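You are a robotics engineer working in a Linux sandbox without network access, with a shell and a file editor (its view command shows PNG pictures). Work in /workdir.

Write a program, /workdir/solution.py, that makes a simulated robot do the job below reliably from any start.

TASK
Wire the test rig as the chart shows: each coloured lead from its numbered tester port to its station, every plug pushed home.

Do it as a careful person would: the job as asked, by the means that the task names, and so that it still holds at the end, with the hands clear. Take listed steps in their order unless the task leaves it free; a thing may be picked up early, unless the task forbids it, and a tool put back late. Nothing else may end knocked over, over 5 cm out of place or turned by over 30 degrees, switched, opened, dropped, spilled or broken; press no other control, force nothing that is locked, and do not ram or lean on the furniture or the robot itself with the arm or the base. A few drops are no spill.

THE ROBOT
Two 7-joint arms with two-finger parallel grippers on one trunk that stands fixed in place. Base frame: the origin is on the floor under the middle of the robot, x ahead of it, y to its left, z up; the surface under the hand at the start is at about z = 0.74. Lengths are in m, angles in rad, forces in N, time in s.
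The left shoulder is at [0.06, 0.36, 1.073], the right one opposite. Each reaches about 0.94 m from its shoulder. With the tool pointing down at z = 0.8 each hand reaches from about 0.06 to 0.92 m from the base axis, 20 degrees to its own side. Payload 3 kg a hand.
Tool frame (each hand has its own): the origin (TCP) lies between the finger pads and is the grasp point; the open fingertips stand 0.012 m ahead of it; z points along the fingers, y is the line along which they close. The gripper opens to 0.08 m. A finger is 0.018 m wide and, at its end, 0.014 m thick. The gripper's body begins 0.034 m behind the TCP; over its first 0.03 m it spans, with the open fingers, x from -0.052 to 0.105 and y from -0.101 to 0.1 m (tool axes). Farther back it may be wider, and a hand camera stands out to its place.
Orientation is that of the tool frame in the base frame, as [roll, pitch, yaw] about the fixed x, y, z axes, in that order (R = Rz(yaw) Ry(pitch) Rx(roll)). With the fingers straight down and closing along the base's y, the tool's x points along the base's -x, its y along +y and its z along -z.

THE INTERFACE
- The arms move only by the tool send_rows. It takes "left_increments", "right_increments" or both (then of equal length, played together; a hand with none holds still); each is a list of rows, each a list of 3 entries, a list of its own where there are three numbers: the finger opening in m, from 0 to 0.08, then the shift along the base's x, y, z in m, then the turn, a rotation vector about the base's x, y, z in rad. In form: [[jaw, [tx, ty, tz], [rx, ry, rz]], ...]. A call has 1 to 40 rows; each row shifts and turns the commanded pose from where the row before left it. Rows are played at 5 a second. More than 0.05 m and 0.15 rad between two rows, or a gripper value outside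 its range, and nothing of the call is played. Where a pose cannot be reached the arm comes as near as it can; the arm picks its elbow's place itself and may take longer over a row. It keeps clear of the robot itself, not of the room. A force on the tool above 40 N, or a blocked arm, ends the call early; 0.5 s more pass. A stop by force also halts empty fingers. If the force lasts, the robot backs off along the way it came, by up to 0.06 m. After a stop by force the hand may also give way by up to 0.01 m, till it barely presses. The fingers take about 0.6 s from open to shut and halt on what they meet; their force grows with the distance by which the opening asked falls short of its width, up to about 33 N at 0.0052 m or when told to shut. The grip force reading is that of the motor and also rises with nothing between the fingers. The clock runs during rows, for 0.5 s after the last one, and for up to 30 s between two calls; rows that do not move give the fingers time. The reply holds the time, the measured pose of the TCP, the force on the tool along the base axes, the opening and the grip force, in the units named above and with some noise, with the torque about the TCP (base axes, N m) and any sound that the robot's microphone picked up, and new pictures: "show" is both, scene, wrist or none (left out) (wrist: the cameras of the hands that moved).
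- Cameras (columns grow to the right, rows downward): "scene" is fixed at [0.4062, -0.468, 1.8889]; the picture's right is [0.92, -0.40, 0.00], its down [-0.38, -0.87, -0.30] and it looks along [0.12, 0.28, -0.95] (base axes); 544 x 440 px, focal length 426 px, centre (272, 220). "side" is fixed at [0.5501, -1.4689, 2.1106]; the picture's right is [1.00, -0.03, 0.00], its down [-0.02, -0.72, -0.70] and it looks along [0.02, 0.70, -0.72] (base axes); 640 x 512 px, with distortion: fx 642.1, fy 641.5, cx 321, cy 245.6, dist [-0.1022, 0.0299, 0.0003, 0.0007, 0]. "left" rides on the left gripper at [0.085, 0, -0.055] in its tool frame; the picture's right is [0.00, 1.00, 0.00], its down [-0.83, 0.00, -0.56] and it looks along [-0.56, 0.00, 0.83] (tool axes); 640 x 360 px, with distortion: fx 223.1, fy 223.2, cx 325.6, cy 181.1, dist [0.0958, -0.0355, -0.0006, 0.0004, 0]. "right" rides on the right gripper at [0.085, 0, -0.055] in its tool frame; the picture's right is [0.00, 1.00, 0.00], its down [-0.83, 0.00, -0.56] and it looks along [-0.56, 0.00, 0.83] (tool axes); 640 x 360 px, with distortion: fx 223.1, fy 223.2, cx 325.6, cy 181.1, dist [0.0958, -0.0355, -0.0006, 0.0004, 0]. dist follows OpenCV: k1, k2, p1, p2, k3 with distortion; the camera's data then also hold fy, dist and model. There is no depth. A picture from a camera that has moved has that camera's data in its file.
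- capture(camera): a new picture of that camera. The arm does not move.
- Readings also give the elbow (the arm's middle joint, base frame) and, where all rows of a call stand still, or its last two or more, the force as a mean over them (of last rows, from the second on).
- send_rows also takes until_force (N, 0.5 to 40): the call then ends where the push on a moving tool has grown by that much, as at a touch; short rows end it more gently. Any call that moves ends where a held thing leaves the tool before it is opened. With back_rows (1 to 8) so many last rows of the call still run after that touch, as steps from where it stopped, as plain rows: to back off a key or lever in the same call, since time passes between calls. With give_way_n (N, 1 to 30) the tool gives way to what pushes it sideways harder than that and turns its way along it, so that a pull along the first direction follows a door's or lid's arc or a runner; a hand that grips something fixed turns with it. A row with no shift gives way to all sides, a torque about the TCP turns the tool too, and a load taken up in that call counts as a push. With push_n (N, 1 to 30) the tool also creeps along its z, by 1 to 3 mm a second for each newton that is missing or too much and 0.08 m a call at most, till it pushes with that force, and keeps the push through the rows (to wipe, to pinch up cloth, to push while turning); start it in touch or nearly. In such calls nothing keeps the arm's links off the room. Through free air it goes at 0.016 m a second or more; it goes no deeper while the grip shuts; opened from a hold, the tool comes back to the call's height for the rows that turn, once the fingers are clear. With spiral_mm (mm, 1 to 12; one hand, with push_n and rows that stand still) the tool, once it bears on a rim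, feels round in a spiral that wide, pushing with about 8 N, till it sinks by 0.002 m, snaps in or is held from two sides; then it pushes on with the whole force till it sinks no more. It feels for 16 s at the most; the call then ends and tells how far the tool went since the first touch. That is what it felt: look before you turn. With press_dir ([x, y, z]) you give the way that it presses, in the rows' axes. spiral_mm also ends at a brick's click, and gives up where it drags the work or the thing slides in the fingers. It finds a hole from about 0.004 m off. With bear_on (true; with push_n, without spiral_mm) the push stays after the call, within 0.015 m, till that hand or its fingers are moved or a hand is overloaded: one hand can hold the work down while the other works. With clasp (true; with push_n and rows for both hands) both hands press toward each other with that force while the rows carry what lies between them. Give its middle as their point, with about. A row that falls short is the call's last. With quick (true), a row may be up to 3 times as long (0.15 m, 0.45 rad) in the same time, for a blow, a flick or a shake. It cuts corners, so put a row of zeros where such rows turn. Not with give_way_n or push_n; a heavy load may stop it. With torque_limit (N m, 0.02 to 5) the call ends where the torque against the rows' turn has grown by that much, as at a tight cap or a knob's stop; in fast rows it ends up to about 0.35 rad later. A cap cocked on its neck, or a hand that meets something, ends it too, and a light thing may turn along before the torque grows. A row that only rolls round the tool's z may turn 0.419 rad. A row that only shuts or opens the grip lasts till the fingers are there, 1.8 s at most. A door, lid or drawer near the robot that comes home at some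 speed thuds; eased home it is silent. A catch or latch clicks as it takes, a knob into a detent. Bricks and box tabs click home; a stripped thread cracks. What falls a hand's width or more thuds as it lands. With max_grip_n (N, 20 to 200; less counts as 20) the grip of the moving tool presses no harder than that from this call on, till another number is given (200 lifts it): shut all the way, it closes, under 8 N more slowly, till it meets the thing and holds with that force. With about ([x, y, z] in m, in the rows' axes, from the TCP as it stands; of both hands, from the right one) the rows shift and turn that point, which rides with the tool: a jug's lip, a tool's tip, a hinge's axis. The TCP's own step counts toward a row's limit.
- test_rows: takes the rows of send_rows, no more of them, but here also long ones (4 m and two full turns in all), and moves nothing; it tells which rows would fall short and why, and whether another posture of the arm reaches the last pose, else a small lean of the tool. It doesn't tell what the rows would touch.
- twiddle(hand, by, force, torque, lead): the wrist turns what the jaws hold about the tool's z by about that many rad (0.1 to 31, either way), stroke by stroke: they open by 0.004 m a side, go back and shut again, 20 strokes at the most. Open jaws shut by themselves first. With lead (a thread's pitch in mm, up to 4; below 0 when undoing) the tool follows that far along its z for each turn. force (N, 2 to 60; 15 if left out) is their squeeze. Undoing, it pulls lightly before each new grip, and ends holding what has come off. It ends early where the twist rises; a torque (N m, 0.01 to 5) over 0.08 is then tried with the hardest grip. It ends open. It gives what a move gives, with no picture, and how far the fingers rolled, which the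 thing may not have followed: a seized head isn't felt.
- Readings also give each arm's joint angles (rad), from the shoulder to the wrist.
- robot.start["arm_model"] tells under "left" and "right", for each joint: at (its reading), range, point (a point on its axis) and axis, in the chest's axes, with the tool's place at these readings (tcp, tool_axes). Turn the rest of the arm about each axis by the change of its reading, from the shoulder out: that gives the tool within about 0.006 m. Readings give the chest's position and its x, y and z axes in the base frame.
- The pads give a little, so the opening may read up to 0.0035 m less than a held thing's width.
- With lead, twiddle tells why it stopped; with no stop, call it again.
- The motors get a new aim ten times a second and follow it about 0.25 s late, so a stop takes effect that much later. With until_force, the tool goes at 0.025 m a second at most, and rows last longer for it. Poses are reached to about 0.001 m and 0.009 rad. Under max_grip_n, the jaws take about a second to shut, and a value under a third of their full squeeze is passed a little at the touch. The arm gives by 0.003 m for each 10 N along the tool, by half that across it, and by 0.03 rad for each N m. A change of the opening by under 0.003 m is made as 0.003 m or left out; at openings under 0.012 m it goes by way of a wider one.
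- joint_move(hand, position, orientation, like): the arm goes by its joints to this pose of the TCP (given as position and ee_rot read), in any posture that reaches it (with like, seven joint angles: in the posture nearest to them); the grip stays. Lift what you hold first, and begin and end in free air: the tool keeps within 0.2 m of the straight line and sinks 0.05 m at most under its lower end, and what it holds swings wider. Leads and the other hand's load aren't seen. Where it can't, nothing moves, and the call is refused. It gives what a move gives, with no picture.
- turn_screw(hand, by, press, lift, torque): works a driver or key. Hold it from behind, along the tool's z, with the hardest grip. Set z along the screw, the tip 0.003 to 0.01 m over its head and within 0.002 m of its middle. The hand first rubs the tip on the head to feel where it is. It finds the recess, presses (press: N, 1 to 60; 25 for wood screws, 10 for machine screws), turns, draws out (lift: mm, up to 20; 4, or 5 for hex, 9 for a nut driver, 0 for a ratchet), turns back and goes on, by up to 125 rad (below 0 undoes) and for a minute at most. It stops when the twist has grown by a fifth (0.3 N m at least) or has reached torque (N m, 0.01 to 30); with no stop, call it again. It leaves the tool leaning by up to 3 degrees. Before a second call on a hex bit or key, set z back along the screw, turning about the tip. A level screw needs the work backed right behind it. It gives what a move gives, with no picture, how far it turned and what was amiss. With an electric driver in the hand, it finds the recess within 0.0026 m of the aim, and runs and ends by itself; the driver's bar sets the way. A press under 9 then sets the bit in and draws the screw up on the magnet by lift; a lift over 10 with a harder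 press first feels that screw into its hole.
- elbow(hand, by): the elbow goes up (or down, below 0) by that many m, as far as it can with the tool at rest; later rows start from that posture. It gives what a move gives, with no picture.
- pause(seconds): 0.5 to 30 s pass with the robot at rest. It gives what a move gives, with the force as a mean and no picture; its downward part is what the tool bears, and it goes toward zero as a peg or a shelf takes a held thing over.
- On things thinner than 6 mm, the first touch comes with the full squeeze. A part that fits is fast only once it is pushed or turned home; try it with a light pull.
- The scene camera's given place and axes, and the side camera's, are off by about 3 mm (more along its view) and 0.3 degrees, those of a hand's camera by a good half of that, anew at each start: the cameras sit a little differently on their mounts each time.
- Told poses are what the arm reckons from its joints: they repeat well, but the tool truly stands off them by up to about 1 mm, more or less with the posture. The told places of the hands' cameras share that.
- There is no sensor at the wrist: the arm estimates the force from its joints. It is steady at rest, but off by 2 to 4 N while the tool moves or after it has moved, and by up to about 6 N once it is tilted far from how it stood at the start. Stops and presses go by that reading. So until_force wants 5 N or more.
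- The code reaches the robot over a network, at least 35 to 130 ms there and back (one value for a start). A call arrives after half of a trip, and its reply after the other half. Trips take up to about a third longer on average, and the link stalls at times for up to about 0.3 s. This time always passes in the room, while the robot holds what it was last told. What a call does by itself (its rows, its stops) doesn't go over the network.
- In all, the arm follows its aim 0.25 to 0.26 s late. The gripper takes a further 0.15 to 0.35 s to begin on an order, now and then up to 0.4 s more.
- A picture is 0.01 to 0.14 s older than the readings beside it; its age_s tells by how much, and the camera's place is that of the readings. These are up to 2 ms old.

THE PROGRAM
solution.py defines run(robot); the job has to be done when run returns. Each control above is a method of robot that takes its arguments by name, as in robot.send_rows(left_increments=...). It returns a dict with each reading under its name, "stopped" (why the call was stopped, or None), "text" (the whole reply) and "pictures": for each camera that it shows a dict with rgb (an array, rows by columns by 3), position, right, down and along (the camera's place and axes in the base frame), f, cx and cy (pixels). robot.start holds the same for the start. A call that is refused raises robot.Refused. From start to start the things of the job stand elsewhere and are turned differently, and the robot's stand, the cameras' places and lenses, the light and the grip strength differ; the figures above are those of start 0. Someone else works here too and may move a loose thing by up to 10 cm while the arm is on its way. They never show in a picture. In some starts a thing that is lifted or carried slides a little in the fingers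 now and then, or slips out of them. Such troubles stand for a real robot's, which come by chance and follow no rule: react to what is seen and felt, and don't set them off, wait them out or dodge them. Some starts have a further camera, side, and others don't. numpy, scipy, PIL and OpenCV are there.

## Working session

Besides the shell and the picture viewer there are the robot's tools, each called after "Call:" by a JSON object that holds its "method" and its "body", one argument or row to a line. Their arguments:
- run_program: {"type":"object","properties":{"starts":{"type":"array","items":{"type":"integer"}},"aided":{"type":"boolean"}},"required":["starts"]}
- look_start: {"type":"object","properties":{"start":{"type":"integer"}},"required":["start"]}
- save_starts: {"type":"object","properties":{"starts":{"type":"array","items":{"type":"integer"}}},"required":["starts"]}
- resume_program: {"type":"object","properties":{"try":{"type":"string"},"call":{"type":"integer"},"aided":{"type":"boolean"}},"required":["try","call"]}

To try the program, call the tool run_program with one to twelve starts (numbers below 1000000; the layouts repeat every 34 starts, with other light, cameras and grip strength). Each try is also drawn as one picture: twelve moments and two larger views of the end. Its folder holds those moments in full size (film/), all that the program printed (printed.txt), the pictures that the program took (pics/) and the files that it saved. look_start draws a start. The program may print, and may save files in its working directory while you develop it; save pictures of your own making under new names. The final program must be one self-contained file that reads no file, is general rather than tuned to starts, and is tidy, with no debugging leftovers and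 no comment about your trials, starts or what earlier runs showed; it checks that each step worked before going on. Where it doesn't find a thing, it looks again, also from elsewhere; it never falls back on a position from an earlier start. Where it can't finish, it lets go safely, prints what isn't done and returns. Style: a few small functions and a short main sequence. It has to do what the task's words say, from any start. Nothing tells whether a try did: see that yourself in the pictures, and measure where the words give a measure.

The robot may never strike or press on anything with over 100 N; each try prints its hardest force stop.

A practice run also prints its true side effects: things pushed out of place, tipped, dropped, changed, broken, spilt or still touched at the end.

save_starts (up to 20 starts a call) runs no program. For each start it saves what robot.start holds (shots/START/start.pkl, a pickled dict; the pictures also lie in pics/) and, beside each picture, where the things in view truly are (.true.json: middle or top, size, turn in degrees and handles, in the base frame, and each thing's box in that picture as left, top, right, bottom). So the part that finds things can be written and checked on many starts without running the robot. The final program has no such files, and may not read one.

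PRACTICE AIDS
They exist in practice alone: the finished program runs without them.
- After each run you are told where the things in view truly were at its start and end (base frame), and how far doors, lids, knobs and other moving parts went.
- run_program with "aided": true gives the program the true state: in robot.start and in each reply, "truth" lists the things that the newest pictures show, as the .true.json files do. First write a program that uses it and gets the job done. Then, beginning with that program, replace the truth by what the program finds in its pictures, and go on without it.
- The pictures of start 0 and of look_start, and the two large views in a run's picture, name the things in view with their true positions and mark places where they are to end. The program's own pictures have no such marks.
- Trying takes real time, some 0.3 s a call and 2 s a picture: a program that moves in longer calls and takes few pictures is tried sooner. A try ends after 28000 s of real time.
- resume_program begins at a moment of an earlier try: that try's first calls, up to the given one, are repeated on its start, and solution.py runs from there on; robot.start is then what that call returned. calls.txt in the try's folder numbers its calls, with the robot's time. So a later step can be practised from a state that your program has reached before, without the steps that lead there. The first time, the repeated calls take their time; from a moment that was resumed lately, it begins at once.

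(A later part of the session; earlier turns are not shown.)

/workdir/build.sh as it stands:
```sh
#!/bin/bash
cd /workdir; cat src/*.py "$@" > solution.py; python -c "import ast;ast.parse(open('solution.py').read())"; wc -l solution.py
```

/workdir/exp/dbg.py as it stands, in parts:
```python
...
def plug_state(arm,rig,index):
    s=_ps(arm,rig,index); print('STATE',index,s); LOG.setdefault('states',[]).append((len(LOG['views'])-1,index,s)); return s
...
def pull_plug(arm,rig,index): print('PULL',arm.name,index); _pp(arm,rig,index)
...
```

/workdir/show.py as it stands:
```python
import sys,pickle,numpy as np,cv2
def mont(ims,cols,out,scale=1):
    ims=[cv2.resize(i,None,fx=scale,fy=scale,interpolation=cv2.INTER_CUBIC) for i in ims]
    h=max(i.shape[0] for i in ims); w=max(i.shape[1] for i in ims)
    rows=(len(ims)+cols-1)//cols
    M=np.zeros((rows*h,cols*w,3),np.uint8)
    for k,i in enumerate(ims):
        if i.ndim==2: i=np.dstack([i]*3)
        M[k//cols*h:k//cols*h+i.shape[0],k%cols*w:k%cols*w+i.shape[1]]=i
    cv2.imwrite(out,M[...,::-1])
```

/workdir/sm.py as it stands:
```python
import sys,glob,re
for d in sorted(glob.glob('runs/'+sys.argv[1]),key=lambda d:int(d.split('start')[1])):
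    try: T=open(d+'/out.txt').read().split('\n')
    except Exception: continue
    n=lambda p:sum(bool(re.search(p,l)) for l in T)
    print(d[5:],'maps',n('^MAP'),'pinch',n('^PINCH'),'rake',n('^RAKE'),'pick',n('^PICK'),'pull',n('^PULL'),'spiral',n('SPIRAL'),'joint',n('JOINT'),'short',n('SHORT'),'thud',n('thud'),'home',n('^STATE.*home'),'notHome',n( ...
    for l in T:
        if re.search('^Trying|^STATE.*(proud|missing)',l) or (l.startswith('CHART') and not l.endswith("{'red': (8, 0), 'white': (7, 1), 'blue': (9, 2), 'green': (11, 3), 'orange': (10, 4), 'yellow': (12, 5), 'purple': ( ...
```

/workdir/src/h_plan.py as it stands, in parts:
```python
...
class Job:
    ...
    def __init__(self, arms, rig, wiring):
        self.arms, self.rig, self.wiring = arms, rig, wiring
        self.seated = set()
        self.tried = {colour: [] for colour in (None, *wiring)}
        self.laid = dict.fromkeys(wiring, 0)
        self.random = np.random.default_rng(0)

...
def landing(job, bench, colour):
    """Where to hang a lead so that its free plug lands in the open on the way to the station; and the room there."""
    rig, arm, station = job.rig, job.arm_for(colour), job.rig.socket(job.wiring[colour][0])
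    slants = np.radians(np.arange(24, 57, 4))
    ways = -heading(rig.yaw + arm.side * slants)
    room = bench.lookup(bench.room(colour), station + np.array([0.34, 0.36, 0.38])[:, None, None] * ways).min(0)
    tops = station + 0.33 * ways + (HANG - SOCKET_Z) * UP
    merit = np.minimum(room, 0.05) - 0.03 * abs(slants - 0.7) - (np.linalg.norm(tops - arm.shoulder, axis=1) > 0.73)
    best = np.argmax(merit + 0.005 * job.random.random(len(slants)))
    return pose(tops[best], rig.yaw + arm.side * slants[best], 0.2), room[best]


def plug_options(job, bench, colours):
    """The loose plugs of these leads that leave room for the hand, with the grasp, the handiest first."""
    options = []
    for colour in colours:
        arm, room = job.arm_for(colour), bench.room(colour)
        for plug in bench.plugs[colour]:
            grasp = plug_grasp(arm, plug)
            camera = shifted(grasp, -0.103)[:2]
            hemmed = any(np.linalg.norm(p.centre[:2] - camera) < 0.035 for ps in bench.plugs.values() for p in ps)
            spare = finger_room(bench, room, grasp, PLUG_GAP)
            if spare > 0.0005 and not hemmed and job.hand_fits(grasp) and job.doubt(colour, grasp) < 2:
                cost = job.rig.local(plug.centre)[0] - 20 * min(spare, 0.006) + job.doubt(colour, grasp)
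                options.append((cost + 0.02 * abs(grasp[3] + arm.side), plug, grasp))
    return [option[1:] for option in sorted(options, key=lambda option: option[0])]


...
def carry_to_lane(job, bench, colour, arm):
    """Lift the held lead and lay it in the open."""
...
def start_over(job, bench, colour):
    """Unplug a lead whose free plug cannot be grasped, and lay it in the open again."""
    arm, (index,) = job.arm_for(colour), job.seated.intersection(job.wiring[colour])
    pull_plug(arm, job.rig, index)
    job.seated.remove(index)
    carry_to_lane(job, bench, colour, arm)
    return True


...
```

```bash
cd /workdir; cat maps.py; python - <<'E'
import cv2,numpy as np
ims=[cv2.imread(f'runs/019_start9/map{k:02d}.png') for k in (4,5,7,8,9,10)]+[cv2.imread(f'runs/019_start14/map{k:02d}.png') for k in (6,7)]
cv2.imwrite('v/a.png',np.vstack([np.hstack(ims[i:i+2]) for i in range(0,8,2)]))
E
grep -E "^(MAP|PICK|PINCH|PULL|LOWER|Trying|   test)" runs/019_start9/out.txt | cut -c1-150 | sed -n 12,45p
```

```text
import sys,glob,cv2
from show import mont
fs=[f for a in sys.argv[3:] for f in sorted(glob.glob(a))]
mont([cv2.imread(f)[...,::-1] for f in fs],int(sys.argv[1]),'v/a.png',float(sys.argv[2]))
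PICK right orange [ 0.301 -0.52   0.007] -1.44
LOWER [0.237 0.039] [ 0.061 -0.19 ]
MAP 5 t398 c211 | r(0.22,-0.11) r(0.23,-0.49) o(0.28,0.05) y(0.36,0.31) y(0.29,-0.07) g(0.35,-0.48) g(0.34,-0.10) b(0.23,0.35) b(0.20,-0.03) p(0.39,0.
PULL right 10
LOWER [ 0.3  -0.18] [ 0.3  -0.52]
MAP 6 t462 c238 | r(0.23,-0.49) r(0.23,-0.11) o(0.30,-0.53) o(0.30,-0.14) y(0.36,0.31) y(0.29,-0.07) g(0.35,-0.48) g(0.34,-0.10) b(0.23,0.35) b(0.20,-
PICK right orange [ 0.302 -0.528  0.007] -1.57
LOWER [0.237 0.039] [ 0.059 -0.19 ]
MAP 7 t559 c289 | r(0.23,-0.49) r(0.23,-0.11) o(0.28,0.05) y(0.36,0.31) y(0.29,-0.07) g(0.35,-0.48) g(0.34,-0.10) b(0.20,-0.03) b(0.23,0.35) p(0.39,0.
PULL right 10
LOWER [ 0.3  -0.18] [ 0.3  -0.52]
MAP 8 t622 c316 | r(0.23,-0.49) r(0.23,-0.11) o(0.30,-0.53) o(0.31,-0.15) y(0.36,0.31) y(0.29,-0.07) g(0.35,-0.48) g(0.34,-0.10) b(0.23,0.35) b(0.20,-
PICK right orange [ 0.302 -0.531  0.007] -1.44
LOWER [0.237 0.039] [ 0.06 -0.19]
MAP 9 t713 c367 | r(0.23,-0.49) r(0.23,-0.11) o(0.27,0.06) y(0.36,0.31) y(0.29,-0.07) g(0.35,-0.48) g(0.34,-0.10) b(0.23,0.35) b(0.20,-0.03) p(0.39,0.
PICK right orange [0.273 0.058 0.007] 1.83
MAP 10 t782 c412 | r(0.23,-0.49) r(0.23,-0.11) y(0.36,0.31) y(0.29,-0.07) g(0.35,-0.48) g(0.34,-0.10) b(0.23,0.35) b(0.20,-0.03) p(0.39,0.18) p(0.38,-
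PICK right green [ 0.338 -0.096  0.007] 1.57
LOWER [ 0.301 -0.126] [ 0.061 -0.26 ]
MAP 11 t873 c464 | r(0.23,-0.49) r(0.23,-0.11) y(0.36,0.31) y(0.29,-0.07) g(0.34,-0.12) b(0.20,-0.03) b(0.23,0.35) p(0.39,0.18) p(0.38,-0.20) w(0.24,-
PICK right green [ 0.343 -0.119  0.007] 2.23
MAP 12 t942 c509 | r(0.23,-0.49) r(0.23,-0.11) y(0.36,0.31) y(0.29,-0.07) b(0.23,0.35) b(0.20,-0.03) p(0.39,0.18) p(0.38,-0.20) w(0.24,-0.40) w(0.24,-
PICK right yellow [ 0.291 -0.066  0.007] -1.31
LOWER [ 0.301 -0.196] [ 0.06 -0.33]
MAP 13 t1028 c561 | r(0.23,-0.11) r(0.23,-0.49) y(0.35,-0.18) b(0.20,-0.03) b(0.23,0.35) p(0.39,0.18) p(0.38,-0.20) w(0.24,-0.01) w(0.24,-0.39)
PICK right yellow [ 0.35  -0.183  0.007] 2.23
MAP 14 t1094 c607 | r(0.23,-0.49) r(0.23,-0.11) b(0.20,-0.03) b(0.23,0.35) p(0.39,0.18) p(0.38,-0.20) w(0.24,-0.01) w(0.24,-0.40)
PICK left blue [ 0.199 -0.034  0.007] -1.44
LOWER [0.291 0.035] [0.06 0.19]
MAP 15 t1182 c657 | r(0.23,-0.11) r(0.23,-0.49) b(0.33,0.02) p(0.39,0.18) p(0.38,-0.20) w(0.24,-0.40) w(0.24,-0.01)
PICK left blue [0.334 0.019 0.007] -2.22
MAP 16 t1250 c704 | r(0.23,-0.11) r(0.23,-0.49) p(0.39,0.18) p(0.38,-0.20) w(0.24,-0.40) w(0.24,-0.01)
PICK right purple [0.389 0.182 0.007] 1.57
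LOWER [ 0.301 -0.266] [ 0.06 -0.4 ]
```

View /workdir/v/a.png

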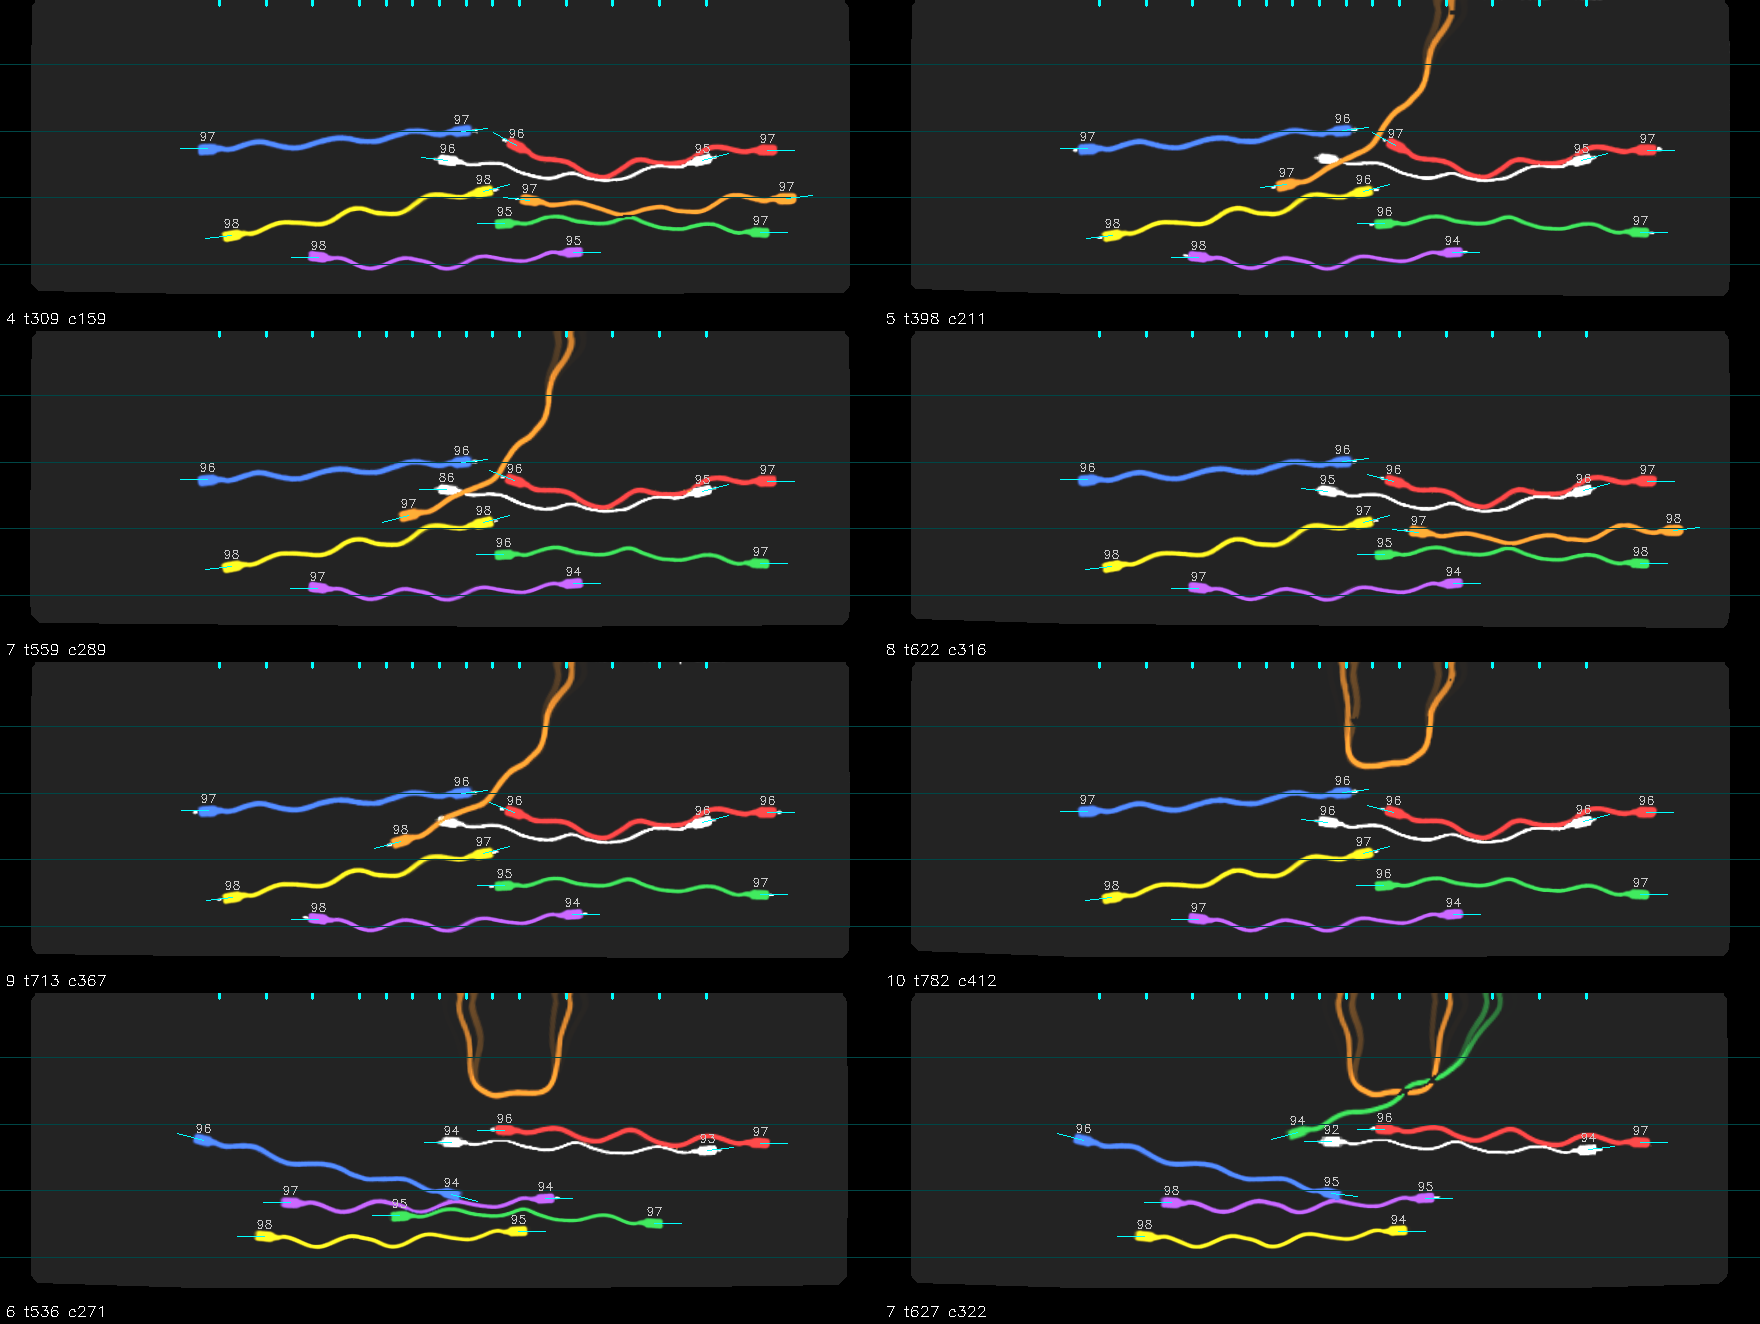

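```bash
cd /workdir; grep -h -E "^Trying" runs/01[3-9]*/out.txt | sort | uniq -c; grep -l -E "thud" runs/01[3-9]*/out.txt; grep -h -E '^   !!' runs/01[6-9]*/out.txt | cut -c12-90 | sed 's/[0-9.]\+/N/g' | sort | uniq -c | sort -rn | head -20
```

```text
     11 Trying anew: something lies under the fingers
      1 Trying anew: stopped in row 16 (left hand): the force on the tool passed its limit at 48 N (the readings are from after the stop); the commanded pose is now the measured one
      1 Trying anew: stopped in row 20 (right hand): the held thing left the tool; the commanded pose is now the measured one
    125 Trying anew: the arm fell short
      1 Trying anew: the fingers did not close on the lead alone
      2 Trying anew: the lead is not where it was seen
     54 Trying anew: the plug did not go home
     73 Trying anew: the plug is not where it was seen
runs/013_start0/out.txt
runs/016_start5/out.txt
runs/017_start8/out.txt
runs/019_start12/out.txt
   1002 N  pop
     69   pop
     20 N stopped in row N (right hand): the force on the tool changed by as much as wa
      7 N stopped in row N (right hand): the force on the tool changed by as much as w
      4  stopped in row N (right hand): the force on the tool changed by as much as was
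      3 N stopped in row N (left hand): the force on the tool changed by as much as was
      3 N stopped in row N (left hand): the force on the tool changed by as much as wa
      2 N  thud, thud
      2  stopped in row N (left hand): the force on the tool passed its limit at N N (
      1 N stopped in row N (left hand): the force on the tool passed its limit at N N 
      1 N stopped in row N (left hand): the force on the tool passed its limit at N 
      1 N  thud
      1  stopped in row N (left hand): the force on the tool changed by as much as was 
      1   thud
```

```bash
cd /workdir; python - <<'E'
s=open('src/h_plan.py').read()
s=s.replace("""        self.laid = dict.fromkeys(wiring, 0)
""","""        self.laid, self.restarts = dict.fromkeys(wiring, 0), dict.fromkeys(wiring, 0)
""")
s=s.replace("""    best = np.argmax(merit + 0.005 * job.random.random(len(slants)))
""","""    best = np.argmax(merit + (0.005 + 0.02 * job.restarts[colour]) * job.random.random(len(slants)))
""")
s=s.replace("""                options.append((cost + 0.02 * abs(grasp[3] + arm.side), plug, grasp))
""","""                options.append((cost + 0.02 * abs(grasp[3] + arm.side) + job.restarts[colour], plug, grasp))
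""")
s=s.replace("""    pull_plug(arm, job.rig, index)
    job.seated.remove(index)
    carry_to_lane(job, bench, colour, arm)
    return True
""","""    job.restarts[colour] += 1
    if plug_state(arm, job.rig, index) == "missing":
        job.seated.remove(index)
        return True
    pull_plug(arm, job.rig, index)
    job.seated.remove(index)
    carry_to_lane(job, bench, colour, arm)
    return True
""")
open('src/h_plan.py','w').write(s)
E
grep -n -B12 -A25 "held thing left" runs/01[3-9]*/out.txt | grep -v "   move" | cut -c1-220 | head -40; ./build.sh exp/dbg.py
```

```text
runs/013_start1/out.txt-88-MAP 4 t233 c147
runs/013_start1/out.txt-89-PINCH right orange [ 0.16  -0.414  0.014] -0.39 0.026
runs/013_start1/out.txt-94- w 0.0131
runs/013_start1/out.txt:97:   !! 259.8 stopped in row 20 (right hand): the held thing left the tool; the commanded pose is now the measured one None
runs/013_start1/out.txt:99:Trying anew: stopped in row 20 (right hand): the held thing left the tool; the commanded pose is now the measured one
runs/013_start1/out.txt-108-MAP 5 t282 c177
runs/013_start1/out.txt-109-RAKE right 0.07300000000000001 -0.13500000000000004
runs/013_start1/out.txt-121-MAP 6 t315 c197
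runs/013_start1/out.txt-122-PINCH right white [ 0.14  -0.236  0.014] -0.26 0.026
1202 solution.py
```

Call:
{"method": "run_program", "body": {
  "starts": [15,16,17,18,19,20,21,22,23]
}}

```text
start 15: the program ran to its end; ended at 1570 s after 904 calls; force stops 0; side effects: none; picture: runs/020_start15/film.png
truly, at the start (base frame, m): red lead middle [0.484, -0.159, 0.743]; red plug middle [0.507, 0.031, 0.747], turned 15.0 degrees; red plug middle [0.45, -0.348, 0.747], turned 153.0 degrees; white lead middle [0.519, -0.245, 0.743]; white plug middle [0.581, -0.063, 0.747], turned -15.0 degrees; white plug middle [0.456, -0.426, 0.747], turned 153.0 degrees; blue lead middle [0.502, 0.113, 0.743]; blue plug middle [0.52, 0.304, 0.747], turned 1.0 degrees; blue plug middle [0.482, -0.078, 0.747], turned 162.0 degrees; green lead middle [0.674, -0.341, 0.744]; green plug middle [0.745, -0.163, 0.747], turned -27.0 degrees; green plug middle [0.612, -0.522, 0.747], turned 161.0 degrees; orange lead middle [0.705, -0.24, 0.743]; orange plug middle [0.703, -0.049, 0.747], turned -1.0 degrees; orange plug middle [0.706, -0.432, 0.747], turned 175.0 degrees; yellow lead middle [0.601, 0.23, 0.743]
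truly, at the end (base frame, m): red lead middle [0.664, 0.15, 0.758]; red plug middle [0.76, 0.22, 0.78], turned -98.0 degrees; red plug middle [0.76, 0.08, 0.78], turned -60.0 degrees; white lead middle [0.682, 0.167, 0.757]; white plug middle [0.76, 0.29, 0.78], turned -27.0 degrees; white plug middle [0.76, 0.04, 0.78], turned -92.0 degrees; blue lead middle [0.664, 0.076, 0.759]; blue plug middle [0.76, 0.15, 0.78], turned 104.0 degrees; blue plug middle [0.759, 0.0, 0.781], turned -78.0 degrees; green lead middle [0.685, -0.171, 0.759]; green plug middle [0.76, -0.04, 0.78], turned 88.0 degrees; green plug middle [0.76, -0.3, 0.78], turned 132.0 degrees; orange lead middle [0.665, -0.163, 0.759]; orange plug middle [0.76, -0.23, 0.78], turned 40.0 degrees; orange plug middle [0.76, -0.08, 0.78], turned 86.0 degrees; yellow lead middle [0.683, -0.246, 0.756]
All leads are wired as the chart shows.

start 16: the program ran to its end; ended at 1838 s after 1019 calls; force stops 0; side effects: none; picture: runs/020_start16/film.png
truly, at the start (base frame, m): red lead middle [0.59, -0.407, 0.743]; red plug middle [0.557, -0.219, 0.747], turned 20.0 degrees; red plug middle [0.622, -0.597, 0.747], turned -175.0 degrees; white lead middle [0.557, -0.318, 0.745]; white plug middle [0.575, -0.127, 0.747], turned 172.0 degrees; white plug middle [0.531, -0.508, 0.747], turned -6.0 degrees; blue lead middle [0.567, 0.136, 0.743]; blue plug middle [0.526, 0.323, 0.747], turned 19.0 degrees; blue plug middle [0.607, -0.051, 0.747], turned -180.0 degrees; green lead middle [0.72, -0.274, 0.743]; green plug middle [0.719, -0.082, 0.747], turned 4.0 degrees; green plug middle [0.72, -0.466, 0.747], turned 172.0 degrees; orange lead middle [0.689, -0.347, 0.743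]; orange plug middle [0.695, -0.156, 0.747], turned 1.0 degrees; orange plug middle [0.681, -0.539, 0.747], turned 170.0 degrees; yellow lead middle [0.649, 0.204, 0.744]
truly, at the end (base frame, m): red lead middle [0.664, 0.102, 0.758]; red plug middle [0.76, 0.17, 0.78], turned -104.0 degrees; red plug middle [0.76, 0.03, 0.781], turned 43.0 degrees; white lead middle [0.685, 0.115, 0.756]; white plug middle [0.76, -0.01, 0.78], turned 42.0 degrees; white plug middle [0.76, 0.239, 0.779], turned -93.0 degrees; blue lead middle [0.665, 0.029, 0.76]; blue plug middle [0.76, -0.05, 0.78], turned 93.0 degrees; blue plug middle [0.76, 0.1, 0.781], turned -33.0 degrees; green lead middle [0.685, -0.22, 0.764]; green plug middle [0.76, -0.35, 0.78], turned 82.0 degrees; green plug middle [0.76, -0.09, 0.78], turned 25.0 degrees; orange lead middle [0.665, -0.206, 0.756]; orange plug middle [0.76, -0.13, 0.78], turned 89.0 degrees; orange plug middle [0.76, -0.28, 0.78], turned -91.0 degrees; yellow lead middle [0.682, -0.297, 0.76]
All leads are wired as the chart shows.

start 17: the program ran to its end; ended at 2406 s after 1306 calls; force stops 0; side effects: none; picture: runs/020_start17/film.png
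truly, at the start (base frame, m): red lead middle [0.463, -0.197, 0.743]; red plug middle [0.424, -0.009, 0.747], turned 17.0 degrees; red plug middle [0.5, -0.385, 0.747], turned -175.0 degrees; white lead middle [0.534, -0.313, 0.743]; white plug middle [0.547, -0.121, 0.747], turned 0.0 degrees; white plug middle [0.519, -0.504, 0.747], turned 167.0 degrees; blue lead middle [0.647, 0.284, 0.743]; blue plug middle [0.607, 0.471, 0.747], turned 15.0 degrees; blue plug middle [0.685, 0.095, 0.747], turned 171.0 degrees; green lead middle [0.59, -0.199, 0.743]; green plug middle [0.585, -0.008, 0.747], turned 5.0 degrees; green plug middle [0.593, -0.391, 0.747], turned 173.0 degrees; orange lead middle [0.658, -0.329, 0.743]; orange plug middle [0.683, -0.139, 0.747], turned -4.0 degrees; orange plug middle [0.632, -0.519, 0.747], turned 165.0 degrees; yellow lead middle [0.448, 0.098, 0.743]
truly, at the end (base frame, m): red lead middle [0.615, 0.149, 0.756]; red plug middle [0.71, 0.22, 0.78], turned 123.0 degrees; red plug middle [0.71, 0.079, 0.78], turned -110.0 degrees; white lead middle [0.631, 0.165, 0.762]; white plug middle [0.71, 0.29, 0.78], turned 90.0 degrees; white plug middle [0.71, 0.039, 0.78], turned -107.0 degrees; blue lead middle [0.615, 0.075, 0.758]; blue plug middle [0.71, 0.15, 0.78], turned 82.0 degrees; blue plug middle [0.71, 0.0, 0.78], turned -90.0 degrees; green lead middle [0.638, -0.164, 0.759]; green plug middle [0.71, -0.04, 0.78], turned -90.0 degrees; green plug middle [0.71, -0.3, 0.78], turned -90.0 degrees; orange lead middle [0.615, -0.16, 0.759]; orange plug middle [0.71, -0.23, 0.78], turned 126.0 degrees; orange plug middle [0.71, -0.08, 0.78], turned 85.0 degrees; yellow lead middle [0.636, -0.248, 0.756]
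All leads are wired as the chart shows.

start 18: the program ran to its end; ended at 1917 s after 1077 calls; force stops 0; side effects: none; picture: runs/020_start18/film.png
truly, at the start (base frame, m): red lead middle [0.419, -0.318, 0.743]; red plug middle [0.471, -0.133, 0.747], turned -10.0 degrees; red plug middle [0.366, -0.502, 0.747], turned 158.0 degrees; white lead middle [0.555, -0.381, 0.743]; white plug middle [0.566, -0.189, 0.747], turned 0.0 degrees; white plug middle [0.542, -0.572, 0.747], turned 168.0 degrees; blue lead middle [0.633, 0.071, 0.744]; blue plug middle [0.689, 0.253, 0.747], turned -22.0 degrees; blue plug middle [0.586, -0.114, 0.747], turned -14.0 degrees; green lead middle [0.636, -0.306, 0.743]; green plug middle [0.657, -0.115, 0.747], turned -2.0 degrees; green plug middle [0.614, -0.496, 0.747], turned 165.0 degrees; orange lead middle [0.657, -0.436, 0.743]; orange plug middle [0.677, -0.246, 0.747], turned -3.0 degrees; orange plug middle [0.635, -0.627, 0.747], turned 166.0 degrees; yellow lead middle [0.651, 0.17, 0.745]
truly, at the end (base frame, m): red lead middle [0.618, 0.033, 0.757]; red plug middle [0.71, 0.12, 0.78], turned -164.0 degrees; red plug middle [0.71, -0.02, 0.78], turned -94.0 degrees; white lead middle [0.634, 0.066, 0.761]; white plug middle [0.71, -0.06, 0.78], turned 92.0 degrees; white plug middle [0.71, 0.19, 0.779], turned 128.0 degrees; blue lead middle [0.615, -0.031, 0.756]; blue plug middle [0.71, 0.05, 0.78], turned 61.0 degrees; blue plug middle [0.71, -0.1, 0.78], turned -85.0 degrees; green lead middle [0.634, -0.273, 0.762]; green plug middle [0.71, -0.14, 0.781], turned -94.0 degrees; green plug middle [0.71, -0.4, 0.78], turned -90.0 degrees; orange lead middle [0.621,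 -0.231, 0.757]; orange plug middle [0.71, -0.18, 0.78], turned -93.0 degrees; orange plug middle [0.71, -0.33, 0.78], turned -90.0 degrees; yellow lead middle [0.635, -0.35, 0.761]
All leads are wired as the chart shows.

start 19: the program ran to its end; ended at 2060 s after 1187 calls; force stops 0; side effects: none; picture: runs/020_start19/film.png
truly, at the start (base frame, m): red lead middle [0.517, -0.309, 0.743]; red plug middle [0.461, -0.126, 0.747], turned 26.0 degrees; red plug middle [0.573, -0.493, 0.747], turned -169.0 degrees; white lead middle [0.458, -0.145, 0.745]; white plug middle [0.487, 0.045, 0.747], turned 41.0 degrees; white plug middle [0.413, -0.332, 0.747], turned 164.0 degrees; blue lead middle [0.589, 0.162, 0.743]; blue plug middle [0.651, 0.343, 0.747], turned -120.0 degrees; blue plug middle [0.527, -0.02, 0.747], turned -24.0 degrees; green lead middle [0.527, -0.145, 0.743]; green plug middle [0.461, 0.028, 0.748], turned -126.0 degrees; green plug middle [0.534, -0.334, 0.747], turned -8.0 degrees; orange lead middle [0.68, -0.237, 0.743]; orange plug middle [0.674, -0.045, 0.747], turned 5.0 degrees; orange plug middle [0.685, -0.428, 0.747], turned 174.0 degrees; yellow lead middle [0.429, 0.169, 0.743]
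truly, at the end (base frame, m): red lead middle [0.616, 0.2, 0.755]; red plug middle [0.71, 0.27, 0.78], turned 110.0 degrees; red plug middle [0.71, 0.13, 0.78], turned -79.0 degrees; white lead middle [0.634, 0.217, 0.759]; white plug middle [0.71, 0.09, 0.78], turned 90.0 degrees; white plug middle [0.71, 0.34, 0.78], turned -91.0 degrees; blue lead middle [0.62, 0.143, 0.761]; blue plug middle [0.71, 0.2, 0.78], turned -89.0 degrees; blue plug middle [0.71, 0.05, 0.78], turned 90.0 degrees; green lead middle [0.637, -0.121, 0.758]; green plug middle [0.709, 0.01, 0.781], turned -115.0 degrees; green plug middle [0.71, -0.25, 0.78], turned -79.0 degrees; orange lead middle [0.615, -0.114, 0.764]; orange plug middle [0.709, -0.18, 0.781], turned 89.0 degrees; orange plug middle [0.71, -0.03, 0.78], turned 90.0 degrees; yellow lead middle [0.632, -0.196, 0.76]
All leads are wired as the chart shows.

start 20: the program ran to its end; ended at 1980 s after 1095 calls; force stops 0; side effects: none; picture: runs/020_start20/film.png
truly, at the start (base frame, m): red lead middle [0.451, -0.372, 0.743]; red plug middle [0.387, -0.191, 0.747], turned 25.0 degrees; red plug middle [0.514, -0.553, 0.747], turned -167.0 degrees; white lead middle [0.524, -0.372, 0.743]; white plug middle [0.491, -0.183, 0.747], turned 14.0 degrees; white plug middle [0.557, -0.561, 0.747], turned -178.0 degrees; blue lead middle [0.695, 0.112, 0.743]; blue plug middle [0.697, 0.304, 0.747], turned 6.0 degrees; blue plug middle [0.69, -0.079, 0.747], turned 167.0 degrees; green lead middle [0.678, -0.447, 0.743]; green plug middle [0.678, -0.255, 0.747], turned 4.0 degrees; green plug middle [0.676, -0.638, 0.747], turned 171.0 degrees; orange lead middle [0.65, -0.332, 0.743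]; orange plug middle [0.655, -0.14, 0.747], turned 2.0 degrees; orange plug middle [0.644, -0.523, 0.747], turned 171.0 degrees; yellow lead middle [0.502, 0.083, 0.743]
truly, at the end (base frame, m): red lead middle [0.616, 0.04, 0.757]; red plug middle [0.71, 0.12, 0.78], turned 89.0 degrees; red plug middle [0.71, -0.02, 0.78], turned -88.0 degrees; white lead middle [0.631, 0.066, 0.761]; white plug middle [0.71, 0.19, 0.78], turned 86.0 degrees; white plug middle [0.71, -0.06, 0.78], turned -95.0 degrees; blue lead middle [0.616, -0.022, 0.757]; blue plug middle [0.71, -0.1, 0.78], turned 92.0 degrees; blue plug middle [0.71, 0.05, 0.78], turned 26.0 degrees; green lead middle [0.637, -0.272, 0.764]; green plug middle [0.71, -0.4, 0.78], turned 92.0 degrees; green plug middle [0.709, -0.14, 0.781], turned 81.0 degrees; orange lead middle [0.616, -0.25, 0.756]; orange plug middle [0.71, -0.18, 0.781], turned 117.0 degrees; orange plug middle [0.71, -0.33, 0.78], turned -1.0 degrees; yellow lead middle [0.633, -0.346, 0.76]
All leads are wired as the chart shows.

start 21: the program ran to its end; ended at 2140 s after 1275 calls; force stops 0; side effects: none; picture: runs/020_start21/film.png
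truly, at the start (base frame, m): red lead middle [0.479, -0.313, 0.743]; red plug middle [0.462, -0.122, 0.747], turned 11.0 degrees; red plug middle [0.494, -0.504, 0.747], turned 179.0 degrees; white lead middle [0.535, -0.292, 0.743]; white plug middle [0.531, -0.1, 0.747], turned 5.0 degrees; white plug middle [0.538, -0.483, 0.747], turned 173.0 degrees; blue lead middle [0.607, 0.281, 0.743]; blue plug middle [0.617, 0.472, 0.747], turned 4.0 degrees; blue plug middle [0.595, 0.09, 0.747], turned 165.0 degrees; green lead middle [0.597, -0.257, 0.743]; green plug middle [0.611, -0.065, 0.747], turned 0.0 degrees; green plug middle [0.581, -0.448, 0.747], turned 167.0 degrees; orange lead middle [0.662, -0.247, 0.743]; orange plug middle [0.659, -0.055, 0.747], turned 4.0 degrees; orange plug middle [0.665, -0.439, 0.747], turned 174.0 degrees; yellow lead middle [0.514, 0.209, 0.743]
truly, at the end (base frame, m): red lead middle [0.614, 0.154, 0.757]; red plug middle [0.71, 0.08, 0.78], turned 86.0 degrees; red plug middle [0.71, 0.22, 0.78], turned 27.0 degrees; white lead middle [0.638, 0.164, 0.755]; white plug middle [0.71, 0.04, 0.78], turned -86.0 degrees; white plug middle [0.71, 0.29, 0.78], turned -88.0 degrees; blue lead middle [0.615, 0.078, 0.756]; blue plug middle [0.71, 0.15, 0.78], turned 143.0 degrees; blue plug middle [0.71, 0.0, 0.78], turned -93.0 degrees; green lead middle [0.638, -0.173, 0.758]; green plug middle [0.709, -0.3, 0.779], turned -5.0 degrees; green plug middle [0.71, -0.04, 0.78], turned 91.0 degrees; orange lead middle [0.615, -0.158, 0.757]; orange plug middle [0.71, -0.08, 0.781], turned -94.0 degrees; orange plug middle [0.71, -0.23, 0.78], turned 87.0 degrees; yellow lead middle [0.633, -0.247, 0.756]
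All leads are wired as the chart shows.

start 22: the program ran to its end; ended at 1956 s after 1114 calls; force stops 0; side effects: none; picture: runs/020_start22/film.png
truly, at the start (base frame, m): red lead middle [0.571, -0.46, 0.743]; red plug middle [0.578, -0.269, 0.747], turned 4.0 degrees; red plug middle [0.563, -0.652, 0.747], turned 172.0 degrees; white lead middle [0.625, -0.449, 0.743]; white plug middle [0.616, -0.258, 0.747], turned 6.0 degrees; white plug middle [0.632, -0.641, 0.747], turned 174.0 degrees; blue lead middle [0.517, 0.019, 0.743]; blue plug middle [0.507, 0.211, 0.747], turned 10.0 degrees; blue plug middle [0.526, -0.172, 0.747], turned 171.0 degrees; green lead middle [0.733, -0.302, 0.743]; green plug middle [0.722, -0.111, 0.747], turned 7.0 degrees; green plug middle [0.744, -0.494, 0.747], turned 6.0 degrees; orange lead middle [0.719, -0.409, 0.743]; orange plug middle [0.7, -0.218, 0.747], turned 20.0 degrees; orange plug middle [0.754, -0.598, 0.747], turned -176.0 degrees; yellow lead middle [0.591, 0.042, 0.743]
truly, at the end (base frame, m): red lead middle [0.664, 0.05, 0.758]; red plug middle [0.76, 0.119, 0.78], turned 135.0 degrees; red plug middle [0.76, -0.021, 0.78], turned -67.0 degrees; white lead middle [0.682, 0.066, 0.758]; white plug middle [0.76, 0.189, 0.78], turned 108.0 degrees; white plug middle [0.76, -0.06, 0.78], turned -93.0 degrees; blue lead middle [0.665, -0.022, 0.759]; blue plug middle [0.76, -0.1, 0.78], turned 93.0 degrees; blue plug middle [0.76, 0.049, 0.78], turned -56.0 degrees; green lead middle [0.687, -0.276, 0.763]; green plug middle [0.759, -0.4, 0.781], turned -106.0 degrees; green plug middle [0.76, -0.14, 0.78], turned 90.0 degrees; orange lead middle [0.666, -0.263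, 0.756]; orange plug middle [0.76, -0.18, 0.78], turned -91.0 degrees; orange plug middle [0.759, -0.33, 0.781], turned -44.0 degrees; yellow lead middle [0.686, -0.348, 0.757]
All leads are wired as the chart shows.

start 23: the program ran to its end; ended at 1909 s after 1065 calls; force stops 0; side effects: none; picture: runs/020_start23/film.png
truly, at the start (base frame, m): red lead middle [0.502, -0.209, 0.743]; red plug middle [0.486, -0.018, 0.747], turned 10.0 degrees; red plug middle [0.518, -0.4, 0.747], turned 179.0 degrees; white lead middle [0.586, -0.408, 0.744]; white plug middle [0.569, -0.219, 0.747], turned -166.0 degrees; white plug middle [0.598, -0.599, 0.747], turned -174.0 degrees; blue lead middle [0.685, 0.173, 0.743]; blue plug middle [0.701, 0.364, 0.747], turned 0.0 degrees; blue plug middle [0.668, -0.018, 0.747], turned 168.0 degrees; green lead middle [0.569, -0.3, 0.743]; green plug middle [0.536, -0.111, 0.747], turned 41.0 degrees; green plug middle [0.601, -0.489, 0.747], turned 22.0 degrees; orange lead middle [0.67, -0.284, 0.743]; orange plug middle [0.669, -0.092, 0.747], turned 4.0 degrees; orange plug middle [0.67, -0.476, 0.747], turned 173.0 degrees; yellow lead middle [0.633, 0.075, 0.743]
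truly, at the end (base frame, m): red lead middle [0.614, 0.099, 0.758]; red plug middle [0.71, 0.17, 0.78], turned -158.0 degrees; red plug middle [0.71, 0.03, 0.78], turned -23.0 degrees; white lead middle [0.633, 0.116, 0.764]; white plug middle [0.71, -0.01, 0.78], turned 95.0 degrees; white plug middle [0.71, 0.24, 0.78], turned -65.0 degrees; blue lead middle [0.616, 0.03, 0.758]; blue plug middle [0.71, -0.05, 0.78], turned 92.0 degrees; blue plug middle [0.71, 0.1, 0.78], turned 12.0 degrees; green lead middle [0.635, -0.221, 0.763]; green plug middle [0.71, -0.09, 0.78], turned -102.0 degrees; green plug middle [0.71, -0.35, 0.78], turned 81.0 degrees; orange lead middle [0.616, -0.213, 0.757]; orange plug middle [0.71, -0.28, 0.78], turned -9.0 degrees; orange plug middle [0.71, -0.13, 0.78], turned 90.0 degrees; yellow lead middle [0.635, -0.298, 0.757]
All leads are wired as the chart shows.
```

```bash
cd /workdir; python sm.py '020_*'; for d in runs/020_start*; do grep -E "PUSH" $d/out.txt | awk '{print $2}' | sort | uniq -c | tr '\n' ' '; grep -c "INSERT False" $d/out.txt; done; grep -E '^   !!' runs/020*/out.txt | cut -c1-170
```

```text
020_start15 maps 19 pinch 4 rake 1 pick 14 pull 0 spiral 0 joint 1 short 0 thud 0 home 14 notHome 0 | All leads are wired as the chart shows. real 955.
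020_start16 maps 23 pinch 7 rake 1 pick 15 pull 0 spiral 0 joint 1 short 2 thud 0 home 14 notHome 0 | All leads are wired as the chart shows. real 1147
      Trying anew: the arm fell short
020_start17 maps 29 pinch 8 rake 0 pick 18 pull 3 spiral 0 joint 2 short 0 thud 0 home 17 notHome 0 | All leads are wired as the chart shows. real 1485
      Trying anew: the plug is not where it was seen
020_start18 maps 24 pinch 7 rake 1 pick 15 pull 1 spiral 0 joint 4 short 0 thud 0 home 15 notHome 0 | All leads are wired as the chart shows. real 1238
020_start19 maps 25 pinch 4 rake 1 pick 17 pull 3 spiral 0 joint 3 short 0 thud 0 home 17 notHome 0 | All leads are wired as the chart shows. real 1330
020_start20 maps 25 pinch 6 rake 3 pick 15 pull 1 spiral 0 joint 2 short 0 thud 0 home 15 notHome 0 | All leads are wired as the chart shows. real 1224
020_start21 maps 27 pinch 6 rake 2 pick 17 pull 2 spiral 0 joint 5 short 1 thud 0 home 16 notHome 0 | All leads are wired as the chart shows. real 1422
020_start22 maps 24 pinch 6 rake 2 pick 15 pull 1 spiral 0 joint 1 short 2 thud 0 home 15 notHome 0 | All leads are wired as the chart shows. real 1251
020_start23 maps 24 pinch 7 rake 2 pick 15 pull 0 spiral 0 joint 5 short 1 thud 0 home 14 notHome 1 | All leads are wired as the chart shows. real 1174
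      Trying anew: the arm fell short
      STATE 6 proud
      Trying anew: the fingers did not close on the lead alone
     14 home 0
     14 home 0
     17 home       2 jammed       2 rim 0
     15 home 0
     17 home       4 jammed 0
     15 home 0
     16 home       6 jammed       3 rim 1
     15 home       4 jammed 0
     14 home 0
runs/020_start17/out.txt:   !! 471.0  pop
runs/020_start17/out.txt:   !! 631.9  pop
runs/020_start17/out.txt:   !! 1195.5  pop
runs/020_start18/out.txt:   !! 784.0  pop
runs/020_start19/out.txt:   !! 659.5  pop
runs/020_start19/out.txt:   !! 813.9  pop
runs/020_start19/out.txt:   !! 1607.6  pop
runs/020_start20/out.txt:   !! 642.9  pop
runs/020_start21/out.txt:   !! 1337.7  pop
runs/020_start21/out.txt:   !! 1646.6  pop
runs/020_start22/out.txt:   !! 869.3  pop
```

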